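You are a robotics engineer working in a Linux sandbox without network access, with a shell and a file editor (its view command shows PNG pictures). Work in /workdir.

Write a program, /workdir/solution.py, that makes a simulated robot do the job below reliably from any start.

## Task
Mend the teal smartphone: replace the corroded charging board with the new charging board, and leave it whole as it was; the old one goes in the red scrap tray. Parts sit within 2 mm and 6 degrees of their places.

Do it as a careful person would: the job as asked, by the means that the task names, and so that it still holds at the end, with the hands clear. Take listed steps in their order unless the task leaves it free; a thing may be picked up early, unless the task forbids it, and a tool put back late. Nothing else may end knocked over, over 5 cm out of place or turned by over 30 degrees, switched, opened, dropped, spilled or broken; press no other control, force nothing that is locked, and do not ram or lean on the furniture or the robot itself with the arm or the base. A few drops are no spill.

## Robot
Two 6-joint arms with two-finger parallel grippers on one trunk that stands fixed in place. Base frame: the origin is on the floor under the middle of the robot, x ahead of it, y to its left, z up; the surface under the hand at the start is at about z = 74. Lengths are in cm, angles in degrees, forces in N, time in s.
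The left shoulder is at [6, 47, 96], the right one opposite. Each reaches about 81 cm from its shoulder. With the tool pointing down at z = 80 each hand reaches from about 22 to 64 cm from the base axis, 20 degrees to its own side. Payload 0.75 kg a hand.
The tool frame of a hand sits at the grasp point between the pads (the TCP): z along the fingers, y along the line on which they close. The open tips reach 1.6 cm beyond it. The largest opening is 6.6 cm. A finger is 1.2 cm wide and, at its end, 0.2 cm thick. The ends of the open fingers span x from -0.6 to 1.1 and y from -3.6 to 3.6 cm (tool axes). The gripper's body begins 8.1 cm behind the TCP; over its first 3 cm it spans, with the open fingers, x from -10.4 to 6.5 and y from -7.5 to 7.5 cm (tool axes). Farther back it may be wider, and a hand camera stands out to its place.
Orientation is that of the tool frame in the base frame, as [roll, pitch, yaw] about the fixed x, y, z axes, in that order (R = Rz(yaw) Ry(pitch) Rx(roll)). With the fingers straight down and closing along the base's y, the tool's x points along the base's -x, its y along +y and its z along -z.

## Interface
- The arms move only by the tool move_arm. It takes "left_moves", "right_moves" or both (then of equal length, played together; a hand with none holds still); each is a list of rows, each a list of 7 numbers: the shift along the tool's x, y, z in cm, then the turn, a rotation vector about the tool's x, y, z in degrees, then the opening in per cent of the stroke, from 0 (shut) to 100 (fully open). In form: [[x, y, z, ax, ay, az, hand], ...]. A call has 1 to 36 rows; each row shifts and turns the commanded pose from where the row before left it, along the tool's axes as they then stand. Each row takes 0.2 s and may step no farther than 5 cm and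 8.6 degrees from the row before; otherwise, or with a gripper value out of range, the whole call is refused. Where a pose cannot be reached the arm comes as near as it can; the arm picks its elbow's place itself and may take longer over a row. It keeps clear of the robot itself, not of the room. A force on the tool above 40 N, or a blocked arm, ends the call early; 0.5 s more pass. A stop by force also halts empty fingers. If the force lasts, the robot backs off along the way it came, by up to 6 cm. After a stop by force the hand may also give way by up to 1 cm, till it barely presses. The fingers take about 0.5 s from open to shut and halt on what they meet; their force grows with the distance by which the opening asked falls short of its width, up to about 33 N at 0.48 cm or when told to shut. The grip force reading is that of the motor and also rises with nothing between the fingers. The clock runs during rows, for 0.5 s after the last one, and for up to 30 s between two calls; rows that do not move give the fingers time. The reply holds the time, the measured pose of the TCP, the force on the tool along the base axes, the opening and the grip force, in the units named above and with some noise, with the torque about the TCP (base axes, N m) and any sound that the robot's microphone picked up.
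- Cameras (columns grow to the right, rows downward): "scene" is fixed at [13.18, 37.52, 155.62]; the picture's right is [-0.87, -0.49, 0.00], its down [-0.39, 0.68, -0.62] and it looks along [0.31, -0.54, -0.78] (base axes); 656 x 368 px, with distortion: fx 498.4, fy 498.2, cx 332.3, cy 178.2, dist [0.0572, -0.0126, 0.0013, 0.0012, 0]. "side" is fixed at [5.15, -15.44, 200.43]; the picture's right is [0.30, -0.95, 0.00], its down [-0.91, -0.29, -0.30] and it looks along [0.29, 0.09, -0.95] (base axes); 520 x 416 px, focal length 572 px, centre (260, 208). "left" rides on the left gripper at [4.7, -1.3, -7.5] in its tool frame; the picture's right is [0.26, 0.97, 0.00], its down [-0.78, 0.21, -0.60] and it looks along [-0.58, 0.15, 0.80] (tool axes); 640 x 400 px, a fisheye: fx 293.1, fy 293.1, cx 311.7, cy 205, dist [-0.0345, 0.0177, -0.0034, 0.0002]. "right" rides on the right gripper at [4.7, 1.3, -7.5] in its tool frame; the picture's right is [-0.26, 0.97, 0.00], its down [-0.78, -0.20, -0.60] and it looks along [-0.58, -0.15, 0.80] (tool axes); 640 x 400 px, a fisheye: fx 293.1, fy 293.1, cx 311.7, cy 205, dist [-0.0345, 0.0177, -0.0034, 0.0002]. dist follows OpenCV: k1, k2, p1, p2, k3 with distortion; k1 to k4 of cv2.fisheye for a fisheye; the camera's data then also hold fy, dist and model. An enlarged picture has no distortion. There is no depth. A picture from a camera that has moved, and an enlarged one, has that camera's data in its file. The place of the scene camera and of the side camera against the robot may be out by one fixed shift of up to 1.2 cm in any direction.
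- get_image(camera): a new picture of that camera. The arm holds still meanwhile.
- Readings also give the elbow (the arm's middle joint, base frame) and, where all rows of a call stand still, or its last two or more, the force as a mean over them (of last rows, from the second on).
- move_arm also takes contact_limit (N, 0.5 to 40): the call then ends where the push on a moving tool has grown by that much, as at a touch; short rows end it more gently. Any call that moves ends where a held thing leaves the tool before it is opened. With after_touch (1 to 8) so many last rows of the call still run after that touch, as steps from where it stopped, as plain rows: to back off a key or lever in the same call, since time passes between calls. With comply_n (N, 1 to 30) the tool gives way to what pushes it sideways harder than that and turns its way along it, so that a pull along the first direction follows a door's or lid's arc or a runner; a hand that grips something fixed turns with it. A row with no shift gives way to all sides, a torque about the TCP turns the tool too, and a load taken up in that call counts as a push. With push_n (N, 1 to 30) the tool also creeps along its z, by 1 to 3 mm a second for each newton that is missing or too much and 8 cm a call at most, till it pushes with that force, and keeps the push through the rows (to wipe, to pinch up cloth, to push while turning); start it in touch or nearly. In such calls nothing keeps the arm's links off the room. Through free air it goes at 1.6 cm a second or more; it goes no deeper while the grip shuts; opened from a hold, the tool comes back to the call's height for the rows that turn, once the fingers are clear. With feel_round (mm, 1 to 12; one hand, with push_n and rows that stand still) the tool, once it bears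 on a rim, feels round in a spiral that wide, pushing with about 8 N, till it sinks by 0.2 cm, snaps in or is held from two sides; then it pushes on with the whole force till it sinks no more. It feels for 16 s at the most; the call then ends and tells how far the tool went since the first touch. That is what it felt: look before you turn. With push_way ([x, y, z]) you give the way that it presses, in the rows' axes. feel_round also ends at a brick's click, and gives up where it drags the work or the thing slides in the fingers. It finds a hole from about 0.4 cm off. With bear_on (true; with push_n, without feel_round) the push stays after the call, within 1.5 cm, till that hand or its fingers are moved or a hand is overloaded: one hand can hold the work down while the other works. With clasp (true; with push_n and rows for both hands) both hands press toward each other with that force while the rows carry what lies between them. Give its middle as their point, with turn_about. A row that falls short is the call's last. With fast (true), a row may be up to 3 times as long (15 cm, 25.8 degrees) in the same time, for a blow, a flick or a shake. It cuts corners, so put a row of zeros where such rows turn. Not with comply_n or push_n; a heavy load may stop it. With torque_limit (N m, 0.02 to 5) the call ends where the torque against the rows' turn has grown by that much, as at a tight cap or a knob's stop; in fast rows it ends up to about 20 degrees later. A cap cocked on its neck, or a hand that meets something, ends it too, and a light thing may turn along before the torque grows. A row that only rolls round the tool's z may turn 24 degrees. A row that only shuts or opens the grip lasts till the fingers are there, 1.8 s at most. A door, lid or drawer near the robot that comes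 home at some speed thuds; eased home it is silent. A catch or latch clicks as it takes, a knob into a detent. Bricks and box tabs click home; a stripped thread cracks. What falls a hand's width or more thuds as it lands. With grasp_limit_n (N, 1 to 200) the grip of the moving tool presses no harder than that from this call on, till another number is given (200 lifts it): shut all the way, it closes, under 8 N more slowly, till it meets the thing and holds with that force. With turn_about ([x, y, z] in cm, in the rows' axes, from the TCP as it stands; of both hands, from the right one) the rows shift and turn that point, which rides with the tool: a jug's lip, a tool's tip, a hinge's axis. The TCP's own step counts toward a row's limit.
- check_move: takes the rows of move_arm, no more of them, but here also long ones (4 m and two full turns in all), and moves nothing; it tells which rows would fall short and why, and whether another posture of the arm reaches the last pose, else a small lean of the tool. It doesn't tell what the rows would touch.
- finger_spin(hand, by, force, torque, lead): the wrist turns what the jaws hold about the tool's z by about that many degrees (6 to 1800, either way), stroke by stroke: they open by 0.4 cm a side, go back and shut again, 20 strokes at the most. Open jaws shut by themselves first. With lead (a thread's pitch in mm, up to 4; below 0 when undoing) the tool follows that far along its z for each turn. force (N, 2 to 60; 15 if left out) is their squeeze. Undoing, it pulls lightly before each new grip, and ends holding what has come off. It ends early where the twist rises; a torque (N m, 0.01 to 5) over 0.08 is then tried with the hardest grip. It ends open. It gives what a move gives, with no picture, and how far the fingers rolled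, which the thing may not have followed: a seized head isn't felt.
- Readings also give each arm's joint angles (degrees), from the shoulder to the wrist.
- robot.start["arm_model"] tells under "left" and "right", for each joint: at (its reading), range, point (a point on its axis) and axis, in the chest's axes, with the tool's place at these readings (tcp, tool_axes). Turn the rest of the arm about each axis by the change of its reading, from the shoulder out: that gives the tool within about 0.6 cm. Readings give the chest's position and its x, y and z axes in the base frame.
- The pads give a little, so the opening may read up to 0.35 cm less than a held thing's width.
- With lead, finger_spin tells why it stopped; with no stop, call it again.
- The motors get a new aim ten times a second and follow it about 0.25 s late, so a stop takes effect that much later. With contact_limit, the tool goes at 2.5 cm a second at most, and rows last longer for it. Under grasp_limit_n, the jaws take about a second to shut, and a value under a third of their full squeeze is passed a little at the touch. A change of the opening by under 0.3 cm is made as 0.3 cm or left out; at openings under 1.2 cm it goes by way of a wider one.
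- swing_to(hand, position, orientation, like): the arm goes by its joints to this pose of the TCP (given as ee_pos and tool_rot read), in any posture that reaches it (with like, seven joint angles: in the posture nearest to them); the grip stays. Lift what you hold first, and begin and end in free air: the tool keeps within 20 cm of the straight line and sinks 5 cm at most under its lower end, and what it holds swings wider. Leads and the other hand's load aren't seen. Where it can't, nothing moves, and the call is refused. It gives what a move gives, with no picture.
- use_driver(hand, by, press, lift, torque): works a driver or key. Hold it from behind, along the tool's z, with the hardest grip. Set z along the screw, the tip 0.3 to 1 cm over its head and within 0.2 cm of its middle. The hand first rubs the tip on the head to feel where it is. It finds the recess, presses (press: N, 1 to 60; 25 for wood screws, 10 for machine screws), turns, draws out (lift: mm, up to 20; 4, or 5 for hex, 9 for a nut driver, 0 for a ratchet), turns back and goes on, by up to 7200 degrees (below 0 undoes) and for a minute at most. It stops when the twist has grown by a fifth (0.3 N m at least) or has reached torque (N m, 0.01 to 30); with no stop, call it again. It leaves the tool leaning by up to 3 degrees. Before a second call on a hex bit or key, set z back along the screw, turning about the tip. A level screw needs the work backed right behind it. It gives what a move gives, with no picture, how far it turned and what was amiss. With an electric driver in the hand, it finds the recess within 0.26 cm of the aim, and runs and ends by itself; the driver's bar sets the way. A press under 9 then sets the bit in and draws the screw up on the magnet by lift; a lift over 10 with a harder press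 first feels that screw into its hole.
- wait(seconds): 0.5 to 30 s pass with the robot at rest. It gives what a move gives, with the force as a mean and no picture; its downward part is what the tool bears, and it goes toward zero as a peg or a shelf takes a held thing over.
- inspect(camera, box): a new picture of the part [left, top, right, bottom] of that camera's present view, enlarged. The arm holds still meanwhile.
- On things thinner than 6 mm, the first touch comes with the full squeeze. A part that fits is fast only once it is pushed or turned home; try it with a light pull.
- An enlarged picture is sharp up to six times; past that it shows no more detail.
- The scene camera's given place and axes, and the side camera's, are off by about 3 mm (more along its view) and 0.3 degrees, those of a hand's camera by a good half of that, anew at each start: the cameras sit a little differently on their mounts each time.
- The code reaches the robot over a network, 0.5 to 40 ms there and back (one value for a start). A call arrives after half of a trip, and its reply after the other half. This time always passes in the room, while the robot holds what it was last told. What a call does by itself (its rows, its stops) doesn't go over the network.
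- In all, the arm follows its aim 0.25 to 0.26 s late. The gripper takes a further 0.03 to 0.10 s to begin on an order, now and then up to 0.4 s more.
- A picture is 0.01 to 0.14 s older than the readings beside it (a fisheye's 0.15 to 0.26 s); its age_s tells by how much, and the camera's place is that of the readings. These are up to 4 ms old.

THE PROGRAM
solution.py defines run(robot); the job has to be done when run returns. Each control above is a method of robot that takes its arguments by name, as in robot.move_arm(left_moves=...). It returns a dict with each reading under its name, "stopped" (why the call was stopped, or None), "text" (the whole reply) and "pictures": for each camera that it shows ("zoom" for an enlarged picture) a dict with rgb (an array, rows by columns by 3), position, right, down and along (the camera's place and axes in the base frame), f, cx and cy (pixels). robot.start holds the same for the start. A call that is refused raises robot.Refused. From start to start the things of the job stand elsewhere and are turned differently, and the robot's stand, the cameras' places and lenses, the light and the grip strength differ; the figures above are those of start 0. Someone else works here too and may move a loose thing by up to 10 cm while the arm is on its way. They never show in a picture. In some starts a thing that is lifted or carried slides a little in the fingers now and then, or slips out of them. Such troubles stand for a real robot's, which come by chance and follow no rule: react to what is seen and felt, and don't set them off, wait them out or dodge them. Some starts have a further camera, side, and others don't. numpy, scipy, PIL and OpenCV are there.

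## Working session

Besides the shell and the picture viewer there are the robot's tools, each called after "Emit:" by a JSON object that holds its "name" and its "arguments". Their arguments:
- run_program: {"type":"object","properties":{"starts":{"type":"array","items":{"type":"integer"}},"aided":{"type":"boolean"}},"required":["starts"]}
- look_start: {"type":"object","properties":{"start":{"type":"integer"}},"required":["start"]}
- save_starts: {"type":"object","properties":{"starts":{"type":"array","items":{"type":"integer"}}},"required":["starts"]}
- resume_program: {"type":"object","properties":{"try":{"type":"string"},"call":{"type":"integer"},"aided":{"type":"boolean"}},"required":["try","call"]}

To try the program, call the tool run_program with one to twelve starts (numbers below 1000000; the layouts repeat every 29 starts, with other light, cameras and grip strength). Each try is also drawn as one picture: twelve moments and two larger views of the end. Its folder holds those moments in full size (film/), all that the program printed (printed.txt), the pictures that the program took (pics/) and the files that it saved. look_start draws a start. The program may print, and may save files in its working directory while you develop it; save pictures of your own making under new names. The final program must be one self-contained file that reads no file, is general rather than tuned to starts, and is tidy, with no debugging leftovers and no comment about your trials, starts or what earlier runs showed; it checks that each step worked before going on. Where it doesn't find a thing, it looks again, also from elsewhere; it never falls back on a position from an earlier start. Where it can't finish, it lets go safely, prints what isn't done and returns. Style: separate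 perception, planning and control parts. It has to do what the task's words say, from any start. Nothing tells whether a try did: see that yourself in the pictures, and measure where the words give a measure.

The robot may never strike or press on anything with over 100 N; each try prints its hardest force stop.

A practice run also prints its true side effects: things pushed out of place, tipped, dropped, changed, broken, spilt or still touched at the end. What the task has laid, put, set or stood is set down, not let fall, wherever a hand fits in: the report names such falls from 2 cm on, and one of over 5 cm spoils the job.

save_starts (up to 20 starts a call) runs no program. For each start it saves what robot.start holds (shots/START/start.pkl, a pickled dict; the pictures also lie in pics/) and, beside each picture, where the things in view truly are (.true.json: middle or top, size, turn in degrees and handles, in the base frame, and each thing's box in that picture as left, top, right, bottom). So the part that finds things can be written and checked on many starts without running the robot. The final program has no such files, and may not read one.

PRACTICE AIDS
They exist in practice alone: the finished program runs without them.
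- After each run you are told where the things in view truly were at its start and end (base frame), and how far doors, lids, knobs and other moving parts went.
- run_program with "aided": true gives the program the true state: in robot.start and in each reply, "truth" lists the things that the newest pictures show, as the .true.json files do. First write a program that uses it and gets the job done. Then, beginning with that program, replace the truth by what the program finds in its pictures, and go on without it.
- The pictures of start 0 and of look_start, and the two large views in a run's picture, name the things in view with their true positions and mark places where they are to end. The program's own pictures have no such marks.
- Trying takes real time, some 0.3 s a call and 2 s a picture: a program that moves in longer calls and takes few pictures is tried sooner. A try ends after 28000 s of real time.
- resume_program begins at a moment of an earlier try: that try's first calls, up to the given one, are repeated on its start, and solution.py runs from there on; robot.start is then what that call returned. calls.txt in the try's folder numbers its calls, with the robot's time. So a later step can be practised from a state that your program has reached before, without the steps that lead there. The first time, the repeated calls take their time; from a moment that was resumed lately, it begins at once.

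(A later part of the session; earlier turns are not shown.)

View /workdir/runs/069_start2104/film.png

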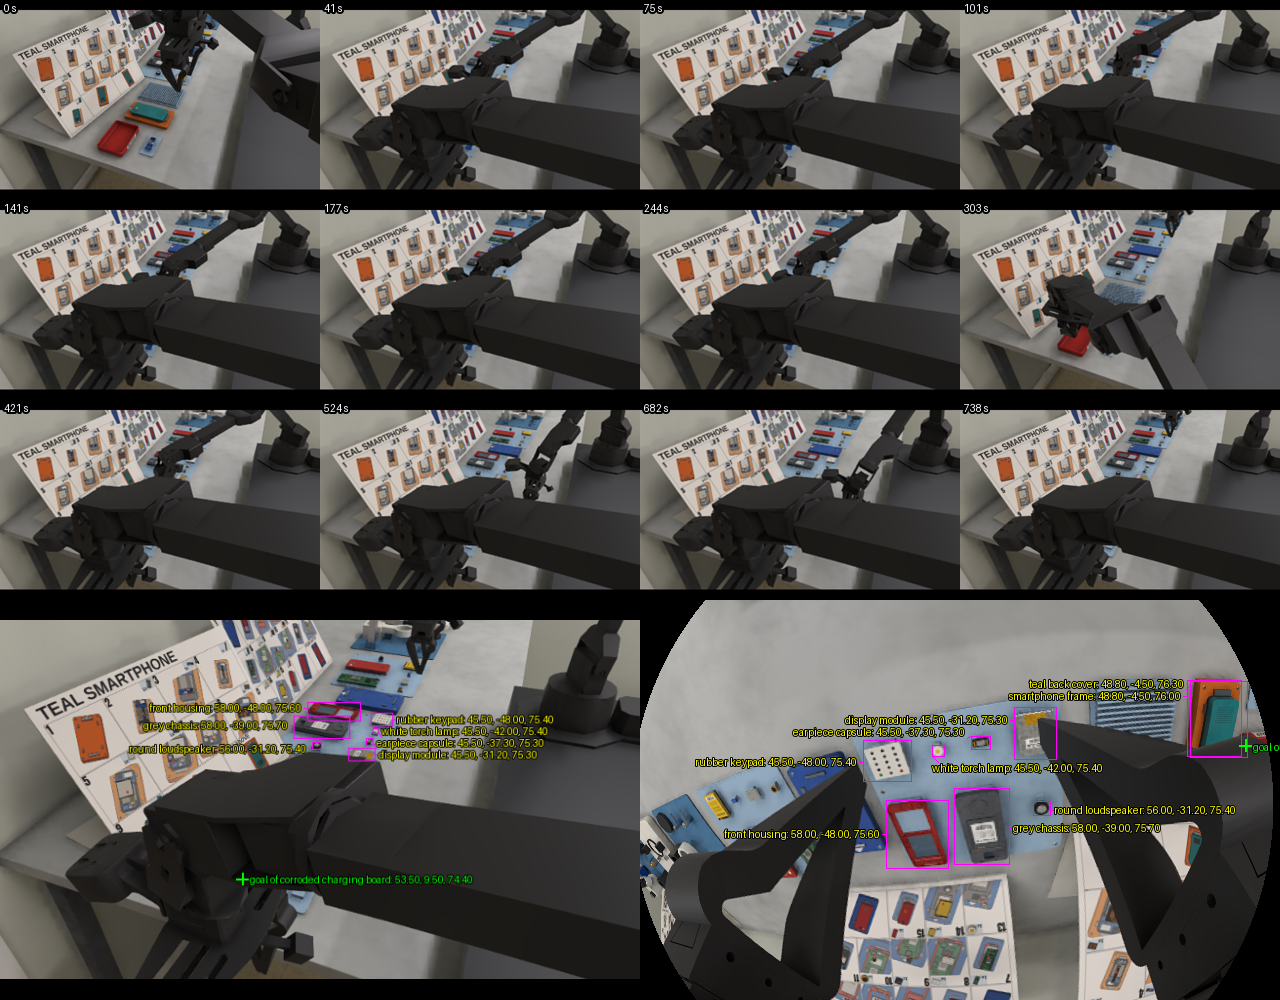

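```bash
cd /workdir; python3 /tmp/q.py 069_start2104 "corroded charging board" | tail -4; cat tools/inside.py; cat src/g_arm.py; sed -n 1,73p src/a_base.py
```

```text
260 move_arm corroded charging board [54.4, 11.2, 76.4] -119.0 4 [75.9, 76.8]
261 move_arm corroded charging board [54.3, 11.4, 75.2] -119.0 4 [74.8, 75.6]
262 move_arm corroded charging board [54.2, 11.5, 74.8] -119.0 4 [74.4, 75.2]
264 move_arm corroded charging board [54.3, 11.5, 74.6] -119.0 0 [74.4, 74.9]
"""inside.py RUN : the last picture of the open phone in each try"""
import sys,glob,os,cv2,numpy as np
tiles=[]
for d in sorted(glob.glob('/workdir/runs/'+sys.argv[1]+'_*')):
    fs=sorted(glob.glob(d+'/pics/*.png'),key=lambda f:int(os.path.basename(f).split('_')[0]))
    got=[]
    for f in fs[::-1]:
        im=cv2.imread(f);h=cv2.cvtColor(im,cv2.COLOR_BGR2HSV)
        teal=((h[...,0]>75)&(h[...,0]<98)&(h[...,1]>90)).mean();orange=((h[...,0]>5)&(h[...,0]<18)&(h[...,1]>150)).mean()
        if teal<0.04 and orange>0.12: got.append(im)
        if len(got)==2: break
    t=cv2.resize(got[-1],(400,400),interpolation=cv2.INTER_AREA);cv2.putText(t,d.split('start')[-1],(5,25),0,.8,(0,255,255),2);tiles.append(t)
while len(tiles)%4: tiles.append(0*tiles[0])
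cv2.imwrite('/workdir/view/a.png',np.vstack([np.hstack(tiles[i:i+4]) for i in range(0,len(tiles),4)]))
class Arm:
    """One soft arm.  Its joints stick within a band about their aim, so each aim is led by that band."""

    BAND, WIDENING = np.array([0.17, 1.19, 0.3, 0.08, 0.24, 0.12]), np.array([0, 0.012, -0.011, 0, 0, 0])
    SAG, SAGGING = np.array([0, -0.6, 0, 0, 0, 0]), np.array([0, -0.025, 0, 0, 0, 0])
    TOLERANCE = np.array([0.03, 0.03, 0.08, 0.8, 0.8, 0.5])
    RELUCTANCE = np.array([3.0, 2.0, 1.5, 0.4, 0.5, 0.3])

    def __init__(self, robot, side):
        self.robot, self.side, self.chain = robot, side, Chain(robot.start, side)
        self.opening, self.offset, self.snaps = 100.0, np.zeros(6), 0
        self.note(robot.start)
        self.aim = self.tool.copy()

    def note(self, reply):
        """Take over the readings of a reply."""
        side = self.side
        rotation = Rotation.from_euler("xyz", reply[side + "_tool_rot"], degrees=True).as_matrix()
        self.tool = pose(reply[side + "_ee_pos"], rotation)
        self.joints = self.chain.solve(self.tool, np.array(reply[side + "_joint angles"])[Chain.LIVE])
        self.gap, self.force = reply[side + "_finger_gap"], np.array(reply[side + "_force"])
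        self.stopped = reply.get("stopped")
        heard = " ".join(line for line in reply.get("text", "").split("\n") if line.startswith("heard"))
        self.snaps += heard.count("snap") + heard.count("click") - heard.count("pop")

    def send(self, aims, rest=0, **options):
        """Run through these joint aims, one row for each."""
        rows = []
        for joints in aims:
            target = self.chain.forward(joints)[0]
            step = step_of(inverse(self.aim) @ target)
            for left in range(int(max(np.linalg.norm(step[:3]) / 4.5, np.linalg.norm(step[3:]) / 8) + 1), 0, -1):
                step = (step_of(inverse(self.aim) @ target) / left).round(2)
                self.aim = self.aim @ nudge(step)
                rows.append([*map(float, step), self.opening])
        rows += [[0.0] * 6 + [self.opening]] * rest
        for first in range(0, len(rows), 36):
            reply = self.robot.move_arm(**{self.side + "_moves": rows[first:first + 36]}, **options)
            self.note(reply)
            if self.stopped:
                self.aim = self.tool.copy()
                return
            if "out of reach" in reply["text"]:
                self.stopped = "stopped short of a pose out of its reach"
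                self.aim = self.chain.forward(self.joints + self.lead(self.joints, np.sign(aims[-1] - self.joints)))[0]
                return

    def lead(self, joints, way):
        """How far the aims must lie beyond the joints to move them a given way; that grows with the arm's reach."""
        reach = np.linalg.norm((apply(self.chain.forward(joints)[0], self.chain.wrist) - self.chain.shoulder)[:2])
        return self.offset + self.SAG + self.SAGGING * (reach - 44) + (self.BAND + self.WIDENING * (reach - 44)) * way

    def follow(self, path, rest=0, learn=0.5, **options):
        """Move through a list of joint positions."""
        ways = np.tanh(np.diff([self.joints, *path], axis=0) / 0.06)
        self.send([joints + self.lead(joints, way) for joints, way in zip(path, ways)], rest, **options)
        if not self.stopped:
            self.offset = np.clip(self.offset + learn * np.clip(path[-1] - self.joints, -0.8, 0.8), -1.5, 1.5)

    def line(self, goal, pace):
        """Joint positions along the straight way to a tool pose, drawn in where that would stretch the arm further."""
        chain, joints, end = self.chain, self.joints, self.chain.posture(goal)
        count = int(max(np.linalg.norm(miss(goal, self.tool)[:3]) / pace, np.abs(end - joints)[3:].max() / 7.5) + 1)
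        path, farthest = [], max(chain.stretch(self.tool), chain.stretch(goal), REACH)
        for share in np.arange(1, count + 1) / count:
            between = chain.forward(self.joints + share * (end - self.joints))[0]
            between[:3, 3] = self.tool[:3, 3] + share * (goal[:3, 3] - self.tool[:3, 3])
            outward = (apply(between, chain.wrist) - chain.shoulder)[:2]
            between[:2, 3] -= outward * max(0.0, chain.stretch(between) / farthest - 1)
            joints = chain.solve(between, joints)
            path.append(joints)
        return path

    def stand_aside(self):
        """Go to a pose high on the arm's own side, out of the way of the other arm and of the cameras."""
        self.opening = 100.0
        self.follow(self.line(pose(self.chain.shoulder * [1, 0.8, 1] + [30, 0, 0], attitude()), 4.0), rest=2)

    def near(self, goal, point):
        """Joints close to the present ones that put a point of the tool where it is at the goal pose."""
        joints = self.joints.copy()
        for _ in range(3):
            tool, jacobian = self.chain.forward(joints)
            jacobian[:3] += np.radians(np.cross(jacobian[3:].T, tool[:3, :3] @ point)).T
            error = miss(goal @ pose(point), tool @ pose(point))
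            joints += np.linalg.lstsq(np.r_[jacobian / self.TOLERANCE[:, None], np.diag(self.RELUCTANCE)],
                                      np.r_[error / self.TOLERANCE, self.RELUCTANCE * (self.joints - joints)],
                                      rcond=None)[0]
        return joints


"""Mend the teal smartphone: swap its corroded charging board for the new one.

The file has four parts: shapes (what things look like), perception (where they are),
control (moving the soft arms) and planning (the steps of the repair and their checks).
Lengths are in cm and angles in degrees.  Poses are 4 x 4 matrices.
"""
import itertools

import cv2
import numpy as np
from scipy.ndimage import maximum_filter1d
from scipy.spatial import ConvexHull, Delaunay
from scipy.spatial.transform import Rotation


class Trouble(Exception):
    """A step could not be done."""


def turn(vector):
    return Rotation.from_rotvec(vector, degrees=True).as_matrix()


def turn_of(matrix):
    return Rotation.from_matrix(matrix).as_rotvec(degrees=True)


def pose(position=(0, 0, 0), rotation=None, yaw=0.0):
    result = np.eye(4)
    result[:3, :3] = turn([0, 0, yaw]) if rotation is None else rotation
    result[:3, 3] = position
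    return result


def inverse(p):
    return pose(-p[:3, :3].T @ p[:3, 3], p[:3, :3].T)


def apply(p, points):
    return np.asarray(points, float) @ p[:3, :3].T + p[:3, 3]


def nudge(step):
    """The pose for a small step: three shifts, then a rotation vector."""
    return pose(step[:3], turn(step[3:]))


def rigid(p):
    """The same pose, rid of the rounding errors that would grow from one correction to the next."""
    return nudge(step_of(p))


def step_of(p):
    return np.r_[p[:3, 3], turn_of(p[:3, :3])]


def yaw_of(p):
    return float(np.degrees(np.arctan2(p[1, 0], p[0, 0])))


def tilt_of(p):
    return float(np.degrees(np.arccos(np.clip(p[2, 2], -1, 1))))


def best_of(entries):
    """Of some (score, thing) pairs the one with the highest score."""
    return max(entries, key=lambda entry: entry[0], default=(0.0, None))


def wrap(angle, period=360.0):
    return (angle + period / 2) % period - period / 2
```

```bash
cd /workdir; cat src/b_solid.py src/c_models.py src/f_kin.py | grep -v "# DEV"
```

```text
# ----------------------------------------------------------------------------- shapes

class Solid:
    """A convex solid with the edges by which it can be found.  Seen at a slant, its sides take on their sheen."""

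    def __init__(self, corners, colour, edges=(), side=None, sheen=None):
        planes = ConvexHull(corners).equations
        self.planes = planes[np.unique(planes.round(5), axis=0, return_index=True)[1]]
        self.corners = np.asarray(corners, float)
        self.colour = np.array(colour, float)
        self.side = 0.7 * self.colour if side is None else np.array(side, float)
        self.sheen = self.side if sheen is None else np.array(sheen, float)
        self.edges = list(edges)


def prism(outline, z0, z1, colour, sharp=True, **options):
    low = np.c_[outline, np.full(len(outline), z0)]
    top = np.c_[outline, np.full(len(outline), z1)]
    rings = [top, low] if z1 - z0 > 0.08 else [top]
    edges = [(ring[i - 1], ring[i]) for ring in rings for i in range(len(ring))]
    return Solid(np.r_[low, top], colour, edges if sharp else (), **options)


def rounded(x0, x1, y0, y1, radius):
    corners = np.array([(x1, y1), (x0, y1), (x0, y0), (x1, y0)], float)
    if not radius:
        return corners
    signs = np.array([(1, 1), (-1, 1), (-1, -1), (1, -1)])
    return np.array([c - radius * s + radius * np.array([np.cos(a), np.sin(a)])
                     for k, (c, s) in enumerate(zip(corners, signs))
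                     for a in np.radians(90 * k + np.arange(0, 91, 22.5))])


def box(x0, x1, y0, y1, z0, z1, colour, radius=0.0, **options):
    return prism(rounded(x0, x1, y0, y1, radius), z0, z1, colour, **options)


def wall(length, width, radius, thickness, z0, z1, colour, **options):
    """A closed wall with rounded corners about the origin, as a list of solids."""
    outer, inner = (rounded(d - length / 2, length / 2 - d, d - width / 2, width / 2 - d, radius - d)
                    for d in (0, thickness))
    pieces = [prism(np.array([outer[i - 1], outer[i], inner[i], inner[i - 1]]), z0, z1, colour, **options)
              for i in range(len(outer))]
    for piece in pieces:
        piece.edges = piece.edges[1::2]
    return pieces


def disc(x, y, radius, z0, z1, colour, **options):
    angles = np.radians(np.arange(0, 360, 18))
    return prism(np.c_[x + radius * np.cos(angles), y + radius * np.sin(angles)], z0, z1, colour, **options)


class Body:
    """A rigid thing made of solids.  Edges that should show less contrast than faintest are not looked for.

    One with a slope is the bare outline of a plate that has tumbled: it lies on its face, leans, or stands on an edge.
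    """

    def __init__(self, solids, spacing=0.1, grey=False, faintest=0.55, slope=None):
        self.solids, self.grey, self.faintest, self.slope = solids, grey, faintest, slope
        self.corners = np.concatenate([s.corners for s in solids])
        self.low, self.high = self.corners.min(0), self.corners.max(0)
        self.middle = (self.low + self.high) / 2
        self.middles = np.array([(s.corners.min(0) + s.corners.max(0)) / 2 for s in solids])
        self.radii = np.array([np.linalg.norm(s.corners - m, axis=1).max() for s, m in zip(solids, self.middles)])
        points, tangents = [np.zeros((0, 3))], [np.zeros((0, 3))]
        for solid in solids:
            for a, b in solid.edges:
                length = np.linalg.norm(b - a)
                count = max(1, int(length / spacing))
                points.append(a + np.outer((np.arange(count) + 0.5) / count, b - a))
                tangents.append(np.tile((b - a) / length, (count, 1)))
        self.points, self.tangents = np.concatenate(points), np.concatenate(tangents)

    def cast(self, origin, rays):
        """How far each unit ray goes till it meets the body, and the colour there."""
        depth, colour = np.full(len(rays), np.inf), np.zeros((len(rays), 3))
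        offsets = self.middles - origin
        near = (offsets ** 2).sum(1)[:, None] - (offsets @ rays.T) ** 2 < self.radii[:, None] ** 2
        for solid, candidates in zip(self.solids, near):
            index = np.flatnonzero(candidates)
            if not len(index):
                continue
            rate = rays[index] @ solid.planes[:, :3].T
            reach = -(solid.planes[:, :3] @ origin + solid.planes[:, 3]) / np.where(rate == 0, 1e-12, rate)
            entries = np.where(rate < 0, reach, -np.inf)
            enter, leave = entries.max(1), np.where(rate >= 0, reach, np.inf).min(1)
            hit = (enter < leave) & (enter > 0) & (enter < depth[index])
            face = entries[hit].argmax(1)
            side = solid.side + (1 + rate[hit, face, None]) ** 2 * (solid.sheen - solid.side)
            depth[index[hit]] = enter[hit]
            colour[index[hit]] = np.where(solid.planes[face, 2:3] > 0.5, solid.colour, side)
        return depth, colour


BENCH, PEDESTAL = -1.4, -0.6
BENCH_GREY = np.array([140.0, 138.0, 135.0])
ORANGE, TEAL, STEEL, BLACK = (175, 82, 28), (35, 100, 100), (150, 150, 150), (25, 25, 25)
DARK, SLATE, BLUE, AMBER, COPPER = (40, 40, 43), (52, 52, 54), (20, 50, 115), (130, 90, 10), (135, 75, 22)
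PAD_GREY, STOP_GREY, WHITE, FINGER_GREY = (88, 84, 78), (95, 95, 97), (180, 175, 170), (35, 33, 32)
GOLD, PAD_BLUE, GROOVE, RED = (130, 90, 25), (116, 133, 150), (48, 60, 75), (125, 22, 22)

STOPS = [(x - 0.6, x + 0.6, y - 0.2, y + 0.2) for x in (-4.6, 4.6) for y in (-3.24, 3.24)]
STOPS += [(x - 0.4, x + 0.4, -1.8, 1.8) for x in (-6.85, 6.85)]
LININGS = [(x - 0.6, x + 0.6, y - 0.07, y + 0.07) for x in (-4.6, 4.6) for y in (-2.97, 2.97)]
LININGS += [(x - 0.075, x + 0.075, -1.8, 1.8) for x in (-6.375, 6.375)]
HOLDER = Body([box(-8.2, 8.2, -4.39, 4.39, -1.4, 0, ORANGE, radius=0.58)]
              + [disc(x, y, 0.29, 0, 0.1, (120, 118, 115)) for x in (-7.42, 7.42) for y in (-3.61, 3.61)]
              + [box(*stop, 0, 0.44, STOP_GREY, side=(45, 45, 45), sheen=ORANGE) for stop in STOPS]
              + [box(*lining, 0, 0.44, BLACK, sharp=False) for lining in LININGS])
COVER = Body([box(-6.3, 6.3, -2.9, 2.9, 0.46, 1.38, TEAL, radius=0.78, side=(40, 70, 70), sheen=(125, 125, 125)),
              disc(4.97, 1.55, 0.7, 1.38, 1.42, BLACK), box(4.67, 5.29, 0.09, 0.5, 1.38, 1.39, WHITE)])
FRAME = Body([box(-6.2, 6.2, -2.8, 2.8, 0, 0.3, (30, 30, 32), radius=0.68, sharp=False)]
             + wall(12.6, 5.8, 0.78, 0.15, 0, 0.5, DARK, side=BLACK)
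             + [box(2.25, 5.92, -2.6, 2.6, 0.3, 0.47, BLUE, radius=0.4), box(4.1, 5.61, -2.2, 0.2, 0.47, 0.7, STEEL),
                box(2.4, 3.3, 1.1, 2.3, 0.47, 0.65, BLACK), box(4.3, 5.6, 0.91, 2.19, 0.47, 1.13, BLACK),
                disc(4.97, 1.55, 0.47, 1.13, 1.14, STEEL), disc(4.97, 1.55, 0.36, 1.13, 1.145, BLACK),
                box(-3.7, 1.9, -0.15, 2.2, 0.3, 0.4, PAD_GREY), box(-3.7, 1.9, -2.2, -1.45, 0.3, 0.4, PAD_GREY)])
COIL = Body([box(-2.8, 1.2, -2.5, 2.5, 0.6, 1.15, SLATE), disc(-0.8, 0, 1.845, 1.15, 1.16, COPPER),
             disc(-0.8, 0, 0.8, 1.15, 1.165, SLATE)])
BATTERY = Body([box(-3.7, 1.9, -2.2, 2.2, 0.4, 0.9, WHITE), box(1.45, 1.86, -2.16, 2.16, 0.9, 0.91, BLACK)]
               + [box(x0, x1, -1.5, 1.5, 0.9, 0.901, share * np.array(WHITE), sharp=False)
                  for x0, x1, share in ((-3.17, -2.6, 0.6), (-2.2, -1.4, 0.85), (-1.05, 0.1, 0.8), (0.57, 1.03, 0.55))],
               faintest=0.35)
GUARD = Body([box(-5.85, -4.15, -1.55, 0.45, 0.8, 1.2, (120, 120, 120), side=(110, 110, 110))]
             + [disc(-5, y, 0.12, 1.2, 1.205, BLACK) for y in (-1.25, 0.15)], grey=True)
SPEAKER = Body([box(-5.7, -4.3, 0.8, 2.3, 0.45, 1.14, BLACK),
                box(-5.45, -4.55, 1.05, 2.05, 1.14, 1.15, (120, 120, 120))])
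CABLE = Body([box(-4.0, 2.1, -1.4, -0.2, 0.3, 0.38, AMBER)]
             + [solid for x in (-4.55, 2.65) for solid in (box(x - 0.35, x + 0.35, -1.5, -0.1, 0.5, 0.8, AMBER),
                                                           box(x - 0.24, x + 0.24, -1.4, -0.2, 0.78, 0.81, STOP_GREY))]
             + [box(x - 0.15, x + 0.15, -1.4, -0.2, 0.45, 0.55, AMBER, sharp=False) for x in (-4.05, 2.15)])
PAD = Body([box(-7.2, -2.8, -3.8, 3.8, -0.8, -0.6, PAD_BLUE, radius=0.4),
            box(-6.0, -4.0, -1.75, 1.75, -0.6, 0.3, PAD_BLUE)])
MAT = Body([box(-8.4, 8.4, -6.2, 6.2, -1.4, -1.2, PAD_BLUE, radius=0.5),
            box(-7.85, 7.85, -5.6, 5.6, -1.2, -0.35, GROOVE, side=GROOVE, sharp=False)]
           + [box(x - 0.17, x + 0.17, -5.6, 5.6, -0.35, -0.3, PAD_BLUE) for x in np.arange(-11, 12) * 0.7])
TRAY = Body([box(-6.0, 6.0, -4.25, 4.25, -1.4, -1.0, RED, radius=0.7, sharp=False)]
            + wall(12.5, 9.0, 0.9, 0.3, -1.4, 0.8, RED, side=RED))


def board(colour, shell):
    socket = [(-5.865, -5.725, 0.775, 2.325), (-4.275, -4.135, 0.775, 2.325),
              (-5.725, -4.275, 0.635, 0.775), (-5.725, -4.275, 2.325, 2.465)]
    return Body([box(-5.9, -4.1, -2.5, 2.5, 0.3, 0.45, colour), box(-5.79, -4.52, -2.39, -1.66, 0.45, 0.78, BLACK),
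                 box(-5.9, -5.18, -0.44, 0.44, 0.45, 0.74, shell, radius=0.1),
                 box(-4.8, -4.3, -1.4, -0.2, 0.44, 0.46, GOLD)]
                + [box(*piece, 0.45, 0.55, BLACK) for piece in socket])


def blank(body, slope, spin):
    """A grey plate of a body's size without its marks, spun about its normal and then raised at its end toward x."""
    signs = np.array(list(itertools.product((-0.5, 0.5), repeat=3)))
    corners = signs * (body.high - body.low) @ (turn([0, -slope, 0]) @ turn([0, 0, spin])).T
    corners += np.r_[body.middle[:2], body.low[2] - corners[:, 2].min()]
    edges = [(corners[a], corners[a + b]) for a in range(8) for b in (1, 2, 4) if not a & b]
    return Body([Solid(corners, (152, 152, 152), edges, (126, 126, 126))], faintest=0.05, slope=slope)


def finger(sign):
    """One finger in the tool frame, with the gripping edge of its tip at y = 0."""
    blade = np.array([(0.89, 0, 1.6), (0.89, 0.18, 1.6), (-0.1, 0, 1.57), (-0.1, 0.18, 1.57),
                      (1.88, 0.53, -3.4), (1.88, 2.41, -3.4), (-1.88, 0.5, -3.4), (-1.88, 2.41, -3.4)]) * [1, sign, 1]
    edges = [(blade[a], blade[b]) for a, b in ((0, 1), (0, 2), (1, 5), (2, 6), (0, 4))]
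    profile = [(1.9 + 1.1 * np.cos(a), -5.3 + 1.1 * np.sin(a)) for a in np.radians(range(0, 360, 30))]
    profile += [(1.9, -3.4), (-1.9, -3.4), (-2.6, -5.5), (-2.6, -8.0), (2.6, -8.0)]
    knuckle = np.array([(x, sign * y, z) for x, z in profile for y in (0.55, 3.0)])
    return Body([Solid(blade, FINGER_GREY, edges, FINGER_GREY), Solid(knuckle, FINGER_GREY, (), FINGER_GREY)], 0.04)


PHONE_IN_HOLDER = Body(HOLDER.solids + FRAME.solids[:21] + COVER.solids)
OLD_BOARD, NEW_BOARD = board((50, 58, 30), (110, 85, 65)), board(BLUE, STEEL)
TUMBLED_GUARD = [blank(GUARD, 0, 0)] + [blank(GUARD, slope, spin) for slope in (53, 90) for spin in (0, 90)]
FINGERS = {sign: finger(sign) for sign in (-1, 1)}


# ----------------------------------------------------------------------------- control

REACH = 57.0


class Chain:
    """The kinematics of one arm, in the base frame."""

    LIVE = [0, 1, 3, 4, 5, 6]

    def __init__(self, start, side):
        model = start["arm_model"][side]
        chest = np.array(start["chest position"]).round(1)
        self.zero = np.array(model["at"])[self.LIVE]
        self.range = np.array(model["range"])[self.LIVE]
        self.points = np.array(model["point"])[self.LIVE] + chest
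        self.axes = np.array(model["axis"])[self.LIVE]
        self.axes /= np.linalg.norm(self.axes, axis=1, keepdims=True)
        self.tool = pose(model["tcp"] + chest, Rotation.from_matrix(np.transpose(model["tool_axes"])).as_matrix())
        self.shoulder, self.wrist = self.points[1], apply(inverse(self.tool), self.points[4])

    def forward(self, joints):
        """The tool's pose and its Jacobian, per degree."""
        carried, axes, points = np.eye(4), [], []
        for axis, point, rotation in zip(self.axes, self.points, turn(self.axes * (joints - self.zero)[:, None])):
            axes.append(carried[:3, :3] @ axis)
            points.append(apply(carried, point))
            carried = carried @ pose(point - rotation @ point, rotation)
        tool = carried @ self.tool
        return tool, np.c_[np.radians(np.cross(axes, tool[:3, 3] - np.array(points))), axes].T

    def solve(self, tool, joints):
        for _ in range(80):
            now, jacobian = self.forward(joints)
            step = np.linalg.solve(jacobian.T @ jacobian + 1e-5 * np.eye(6), jacobian.T @ miss(tool, now))
            joints = joints + step * min(1.0, 15 / (np.abs(step).max() + 1e-12))
            if np.abs(step).max() < 1e-4:
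                break
        return joints

    def posture(self, tool):
        """The joint angles for a tool pose, found from the posture at the start."""
        heading = tool[:3, 3] - self.shoulder, self.tool[:3, 3] - self.shoulder
        guess = self.zero.copy()
        guess[0] += wrap(np.degrees(np.arctan2(*heading[0][1::-1]) - np.arctan2(*heading[1][1::-1]))) * self.axes[0, 2]
        guess[5] += yaw_of(tool @ inverse(self.forward(guess)[0])) * np.sign(self.axes[5, 2])
        joints = self.solve(tool, guess)
        joints[5] = self.range[5].mean() + wrap(joints[5] - self.range[5].mean())
        return joints

    def stretch(self, tool):
        """How far the wrist is from the shoulder with the tool at this pose."""
        return np.linalg.norm(apply(tool, self.wrist) - self.shoulder)

    def room(self, tool):
        """How much nearer to the trunk the gripper's body and its fingers may still come from this pose."""
        askew = abs(wrap(yaw_of(tool) + 180))
        return min(apply(tool, self.wrist / 2)[0] - np.interp(askew, [0, 30, 125, 160], [23.6, 25.3, 25.3, 29.1]),
                   tool[0, 3] - np.interp(askew, [0, 45], [19.5, 21.2]))


def miss(goal, now):
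    """The shift and the turn, along the outer axes, that lead from one pose to another."""
    return np.r_[goal[:3, 3] - now[:3, 3], turn_of(goal[:3, :3] @ now[:3, :3].T)]
```

```bash
cd /workdir; cat src/j_plan.py | grep -v "# DEV"
```

```text
# ----------------------------------------------------------------------------- planning

def overreach(hand, tip):
    """By how much a pose lies beyond a hand's easy reach, or too near to the trunk."""
    return max(hand.stretch(tip) - REACH, 1.5 * (0.6 - hand.arm.chain.room(hand.tool_for(tip))))


def easiest_lean(hand, tips, leans=LEANS):
    """The least lean with which a hand reaches all the poses tips(lean) at ease, and by how much it overreaches."""
    best = 0, np.inf
    for lean in leans:
        if best[1] <= np.interp(abs(lean), [15, 20, 25], [-0.7, 0.3, 2.0]):
            break
        excess = max((overreach(hand, tip) for tip in tips(lean)), default=-REACH)
        if excess < best[1] - 0.3:
            best = lean, excess
    return best


def lean_for(hand, grip, places, leans=LEANS):
    return easiest_lean(hand, lambda lean: [place @ grip.hold(lean) for place in places], leans)


def openings(bench, part, grip):
    """By how much more than its width the fingers may open round a part, at what cost, and with which leans."""
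    if part.seated:
        return [(part.play, 0.0, LEANS)]
    tips = apply(part.place @ grip.hold(0), [(0, sign * (grip.width / 2 + 0.8), 0) for sign in (-1, 1)])
    ways, unfooted = [], (bench.ground(tips, None) < tips[:, 2] - 0.8).all() and not part.over_holder
    for play, cost in ((part.play if part.over_holder else 1.4, 0.0), (0.8, 1.0), (0.5, 4.0)):
        points = np.concatenate([apply(part.place, grip.cover(min(play, STROKE - grip.width), lean, (0, 0.7, 1.4, 2.1)))
                                 for lean in grip.leans])
        ground = bench.ground(points, part)
        overlaps = ((ground - points[:, 2]) * (ground > BENCH)).reshape(len(grip.leans), -1).max(1)
        ways.append((play, cost + 5 * unfooted, np.compress(overlaps < 0.05, grip.leans)))
        if (overlaps < 0.05).all():
            return ways
    return ways + [(0.5, 12 + 10 * overlaps.min(), np.compress(overlaps < overlaps.min() + 0.1, grip.leans))]


def grip_plan(bench, part, hands, takers, goals):
    """The cost of taking a part so that one of the takers brings it to the goals, and (hand, grip, lean, play)."""
    best = np.inf, None
    for grip in part.grips[:1] if part.seated else part.grips:
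        for (play, cost, leans), hand, direct in itertools.product(openings(bench, part, grip), hands, (True, False)):
            cost += 5 * grip.misses * (not part.seated) + 3 * (hand is not hands[0]) + 6 * (not direct)
            suits = grip.last_lean if part.tumbled else grip is part.grips[0] and hand in takers
            if cost < best[0] and (suits or not direct):
                lean, excess = lean_for(hand, grip, [part.place, *goals] if direct else [part.place], leans)
                cost += abs(lean - grip.leans[0]) / 20 + 2 * max(excess, 0) + 6 * max(excess - 1.5, 0)
                if cost < best[0] and excess < 3:
                    best = cost, (hand, grip, lean, play)
    return best


def drag_plan(bench, space, part, hands):
    """For a part that cannot be gripped as it lies: a hand, the pose of its shut tips on it, and a freeing shift."""
    free, grip = space.without(part, bench.known()), part.grips[0]
    points = grid_over(footprint(part, part.place, 0.2))
    top = apply(part.place, [*part.body.middle[:2], part.body.high[2]])
    shifts = [turn([0, 0, heading]) @ [length, 0, 0] for length in (3, 5, 7, 9) for heading in range(0, 360, 30)]
    for shift in sorted(shifts, key=lambda shift: np.linalg.norm(shift) + 60 * space.clutter(free, points + shift)):
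        after, beyond = pose(shift) @ part.place, pose(1.2 * shift) @ part.place
        if any(lean_for(hand, grip, [beyond])[1] < 0.3 and hand.stretch(after @ grip.hold(0)) < np.inf
               for hand in hands):
            to_rim = shift / np.abs(2 * shift @ part.place[:3, :3] / (part.body.high - part.body.low)).max()
            for share, lean, hand, yaw in itertools.product((0, 0.5), (0, -15, 15, -30, 30, 45), hands, (0, 45, -45)):
                tip = Grip(top + share * to_rim, yaw, 0).hold(lean)
                if all(hand.stretch(pose(way) @ tip) < REACH + 1 for way in ([-0.5, 0, 0], [0, 0, 2], shift)):
                    return hand, tip, shift
    return None


def vantage(hand, point, height, rotation=attitude()):
    """A pose in reach from which the camera looks down on a point, or on the bench as near to it as can be."""
    tip = pose([*point[:2], height], rotation)
    chain = hand.arm.chain
    for _ in range(40):
        tip[:3, 3] += hand.base[:3, 0] * max(0.0, 0.5 - chain.room(hand.tool_for(tip)))
        if chain.stretch(hand.tool_for(tip)) < REACH:
            break
        toward = (apply(hand.base, chain.shoulder) - tip[:3, 3]) * [1, 1, 0]
        tip[:3, 3] += toward / np.linalg.norm(toward)
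    return tip


def side_views(hand, point):
    """Poses from which to look at a point from different sides: the present side first, then the easiest."""
    def station(yaw):
        return vantage(hand, point - turn([0, 0, yaw]) @ [2.5, 0, 0], 3.2, attitude(yaw))

    def effort(yaw):
        return hand.stretch(station(yaw)) + 10 * np.linalg.norm((station(yaw)[:3, 3] - point)[:2])

    present = 90 * round(wrap(yaw_of(hand.tip) + 180) / 90)
    easiest = min((-90, 90), key=effort)
    yaws = (present, 0, -present) if present else (0, easiest, -easiest)
    return [station(yaw) for yaw in yaws if effort(yaw) < np.inf]


def lookouts(hands, space, near, height, stances):
    """Hands with poses from which to look over the bench, round a point first, and the middle of what each adds."""
    def inset(spots):
        """Counts in the strip before the trunk, which lies in too deep a shadow to be on the map."""
        return np.maximum(space.inset(spots), space.inset(spots + [7, 0]))

    points = np.array(list(itertools.product(np.arange(-36, 22, 2.0), np.arange(-34, 35, 2.0), [BENCH])))
    points = points[inset(points[:, :2]) > -2]
    distance = np.linalg.norm(points[:, :2] - near[:2], axis=1)
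    weights = np.exp(-distance ** 2 / 18) + 0.2 * (distance < 12) + 0.004
    stations = []
    for hand, x, y, (yaw, lean) in itertools.product(hands, range(-30, 13, 3), range(-28, 29, 4), stances):
        tip, chain = pose([x, y, height], attitude(yaw, lean)), hand.arm.chain
        if chain.stretch(hand.tool_for(tip)) < REACH and chain.room(hand.tool_for(tip)) > 0.5 and inset(tip[:2, 3]) > 3:
            local = apply(inverse(tip @ inverse(TIP) @ hand.mount), points)
            seen = hand.lens.holds(hand.lens.project(local), 30)
            seen &= in_sight(hand.mount, OPEN_FINGERS, apply(hand.mount, local))
            quality = seen * np.clip((32 - np.linalg.norm(local, axis=1)) / 14, 0, 1)
            ease = (1.0 if hand is hands[0] else 0.4) * (1.0 if (yaw, lean) == stances[0] else 0.8)
            stations.append((hand, tip, quality, ease))
    for _ in range(12):
        ranked = sorted(stations, key=lambda station: -station[3] * weights @ station[2])
        for hand, tip, quality, _ in ranked:
            if hand.stretch(tip) < np.inf:
                yield hand, tip, np.average(points[:, :2], 0, weights * quality + 1e-12)
                weights = weights * (1 - 0.9 * quality)
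                break


def grid_over(outline):
    """Points on the bench top that fill a rectangle."""
    along, across = (share.reshape(-1, 1) for share in np.meshgrid(*[np.linspace(0, 1, 12)] * 2))
    points = outline[0] + along * (outline[1] - outline[0]) + across * (outline[3] - outline[0])
    return np.c_[points, np.full(len(points), BENCH)]


def sidelong(hand, part, tip, outline, space):
    """A pose near a given one from which the camera sees most of a rectangle on the bench, past the held part."""
    points, best = grid_over(outline), (-np.inf, tip)
    for back in (-4, -2, 0, 2, 4):
        for side in (-8, -5, 0, 5, 8):
            option = pose(turn([0, 0, yaw_of(tip) + 180]) @ [back, side, 0]) @ tip
            motion = option @ inverse(hand.tip)
            camera = motion @ hand.camera
            scene = [(body, motion @ place) for body, place in [(part.body, part.pose), *hand.fingers()]]
            seen = in_sight(camera, scene, points) & hand.lens.holds(hand.lens.project(apply(inverse(camera), points)))
            score = seen.mean() - 0.01 * np.hypot(back, side)
            over_bench = space.inset(option[:2, 3]) > min(5, space.inset(tip[:2, 3]))
            if score > best[0] and over_bench and hand.stretch(option) < REACH + 1:
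                best = score, option
    return best[1]


def footprint(part, place, margin):
    """The outline, on the bench, of a part with the fingers opened on it."""
    points = np.r_[part.corners(), part.grip.cover(1.0), part.grips[0].cover(1.0)]
    (x0, y0), (x1, y1) = points.min(0)[:2] - margin, points.max(0)[:2] + margin
    return apply(place, [(x0, y0, 0), (x1, y0, 0), (x1, y1, 0), (x0, y1, 0)])[:, :2]


def on_bench(part, spot, yaw, level=BENCH):
    return pose([*spot, level], yaw=yaw) @ pose(-np.r_[part.body.middle[:2], part.body.low[2]])


class FreeSpace:
    """A map of the bench top that was seen to be bare, with the places set aside for parts."""

    RADIUS, CELL = 36.0, 0.25

    def __init__(self):
        self.line = np.arange(-int(self.RADIUS / self.CELL), int(self.RADIUS / self.CELL) + 1) * self.CELL
        self.bare = np.zeros((len(self.line),) * 2, bool)
        self.blocked = np.zeros(self.bare.shape, np.uint8)
        self.spots, self.border = {}, np.zeros((1, 3))

    def add(self, view):
        self.bare |= bare_bench(view, np.zeros(2), self.RADIUS, self.CELL)
        self.border = ConvexHull(np.r_[self.line[np.argwhere(self.bare)[:, ::-1]], HOLDER.corners[:, :2]]).equations

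    def inset(self, points):
        """How far points are, at least, from the edge of the bench."""
        return -(points @ self.border[:, :2].T + self.border[:, 2]).max(-1)

    def block(self, points):
        """Note that something lies on these points."""
        for cell in np.rint(points[:, :2] / self.CELL + len(self.line) // 2).astype(int).tolist():
            cv2.circle(self.blocked, cell, 4, 1, -1)

    def paint(self, mask, outline, origin, value):
        cv2.fillConvexPoly(mask, cv2.convexHull(np.rint(outline / self.CELL + origin).astype(np.int32)), value)

    def without(self, part, things):
        """The cells that a part may cover."""
        free = cv2.erode(self.bare.astype(np.uint8) & ~self.blocked, np.ones((3, 3)), borderValue=0)
        outlines = [footprint(other, place, 0.3) for other, place in self.spots.items() if other is not part]
        outlines += [apply(thing.pose, thing.corners(1.0))[:, :2] for thing in things
                     if thing is not part and not thing.hand]
        for outline in outlines:
            self.paint(free, outline, len(free) // 2, 0)
        return free

    def clutter(self, free, points):
        """The share of some points that do not lie in free cells."""
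        column, row = np.clip(np.rint(points[:, :2] / self.CELL).astype(int) + len(free) // 2, 0, len(free) - 1).T
        return 1 - free[row, column].mean()

    def find(self, part, things, reachers, near, margin):
        """A pose on the bare bench for a part, close to a point and in reach of each (hand, hold)."""
        taken, options = 1.0 - self.without(part, things).astype(np.float32), []
        spots = np.stack(np.meshgrid(self.line, self.line), -1)
        remoteness = np.linalg.norm(spots - near[:2], axis=2) + 1.5 * np.maximum(6 - self.inset(spots), 0)
        for heading in (0, 90, -90):
            yaw = heading - part.grips[0].yaw
            place, stamp = on_bench(part, (0, 0), yaw), np.zeros((81, 81), np.uint8)
            self.paint(stamp, footprint(part, place, margin), 40, 1)
            cost = remoteness + abs(heading) / 15
            cost[cv2.filter2D(taken, -1, stamp.astype(np.float32), borderType=cv2.BORDER_REPLICATE) > 0.5] = np.inf
            for hand, hold in reachers:
                chain, tool = hand.arm.chain, hand.tool_for(place @ hold)
                offset = hand.base[:3, :3] @ (apply(tool, chain.wrist) - chain.shoulder)
                stretch = np.hypot(np.linalg.norm(spots + offset[:2], axis=2), offset[2])
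                room = chain.room(tool) + spots @ hand.base[:2, 0]
                cost += 4 * np.maximum(stretch - (REACH - 2), 0)
                cost += np.maximum(2 - room, 0) if part.wide else 2 * np.maximum(6 - room, 0)
                cost[(stretch > REACH + 1) | (stretch < 28) | (room < 0.2)] = np.inf
            while cost.min() < np.inf:
                spot = spots.reshape(-1, 2)[cost.argmin()]
                place = on_bench(part, spot, yaw)
                if all(hand.stretch(place @ hold) < np.inf for hand, hold in reachers):
                    options.append((cost.min(), place))
                    break
                cost[np.linalg.norm(spots - spot, axis=2) < 2] = np.inf
        return min(options, key=lambda option: option[0])[1] if options else None


def tray_plan(tray, part, hands):
    """The hand, the place in the tray and the lean of the fingers with which a part is best laid there."""
    grip = part.grips[0]
    fingers = [(x, y, -2.6) for x in (-1.3, 1.3) for y in np.array([-1, 1]) * (grip.width / 2 + 2.0)]
    options = []
    for x, y, yaw in itertools.product(np.arange(-4, 4.1), np.arange(-2, 2.1), range(-90, 91, 30)):
        place = on_bench(part, apply(tray.place, [x, y, 0])[:2], yaw, BENCH + 0.4)
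        for lean in range(0, 41, 10):
            tip = place @ grip.hold(lean)
            outline = apply(inverse(tray.place), np.r_[apply(place, part.base()), apply(tip, fingers)])
            if (np.abs(outline[:, :2]) < TRAY.high[:2] - 0.9).all():
                for hand in hands:
                    excess = max(hand.arm.chain.stretch(hand.tool_for(raised(tip, 2))) - REACH, 0)
                    cost = 0.5 * np.hypot(x, y) + abs(yaw) / 60 + (lean / 10) ** 2 + 5 * excess
                    options.append((cost + 8 * (hand is not hands[0]), hand, place, lean))
    for _, hand, place, lean in sorted(options, key=lambda option: option[0]):
        if hand.stretch(place @ grip.hold(lean)) < REACH + 2:
            return hand, place, lean
    raise Trouble("the scrap tray is out of reach")
```

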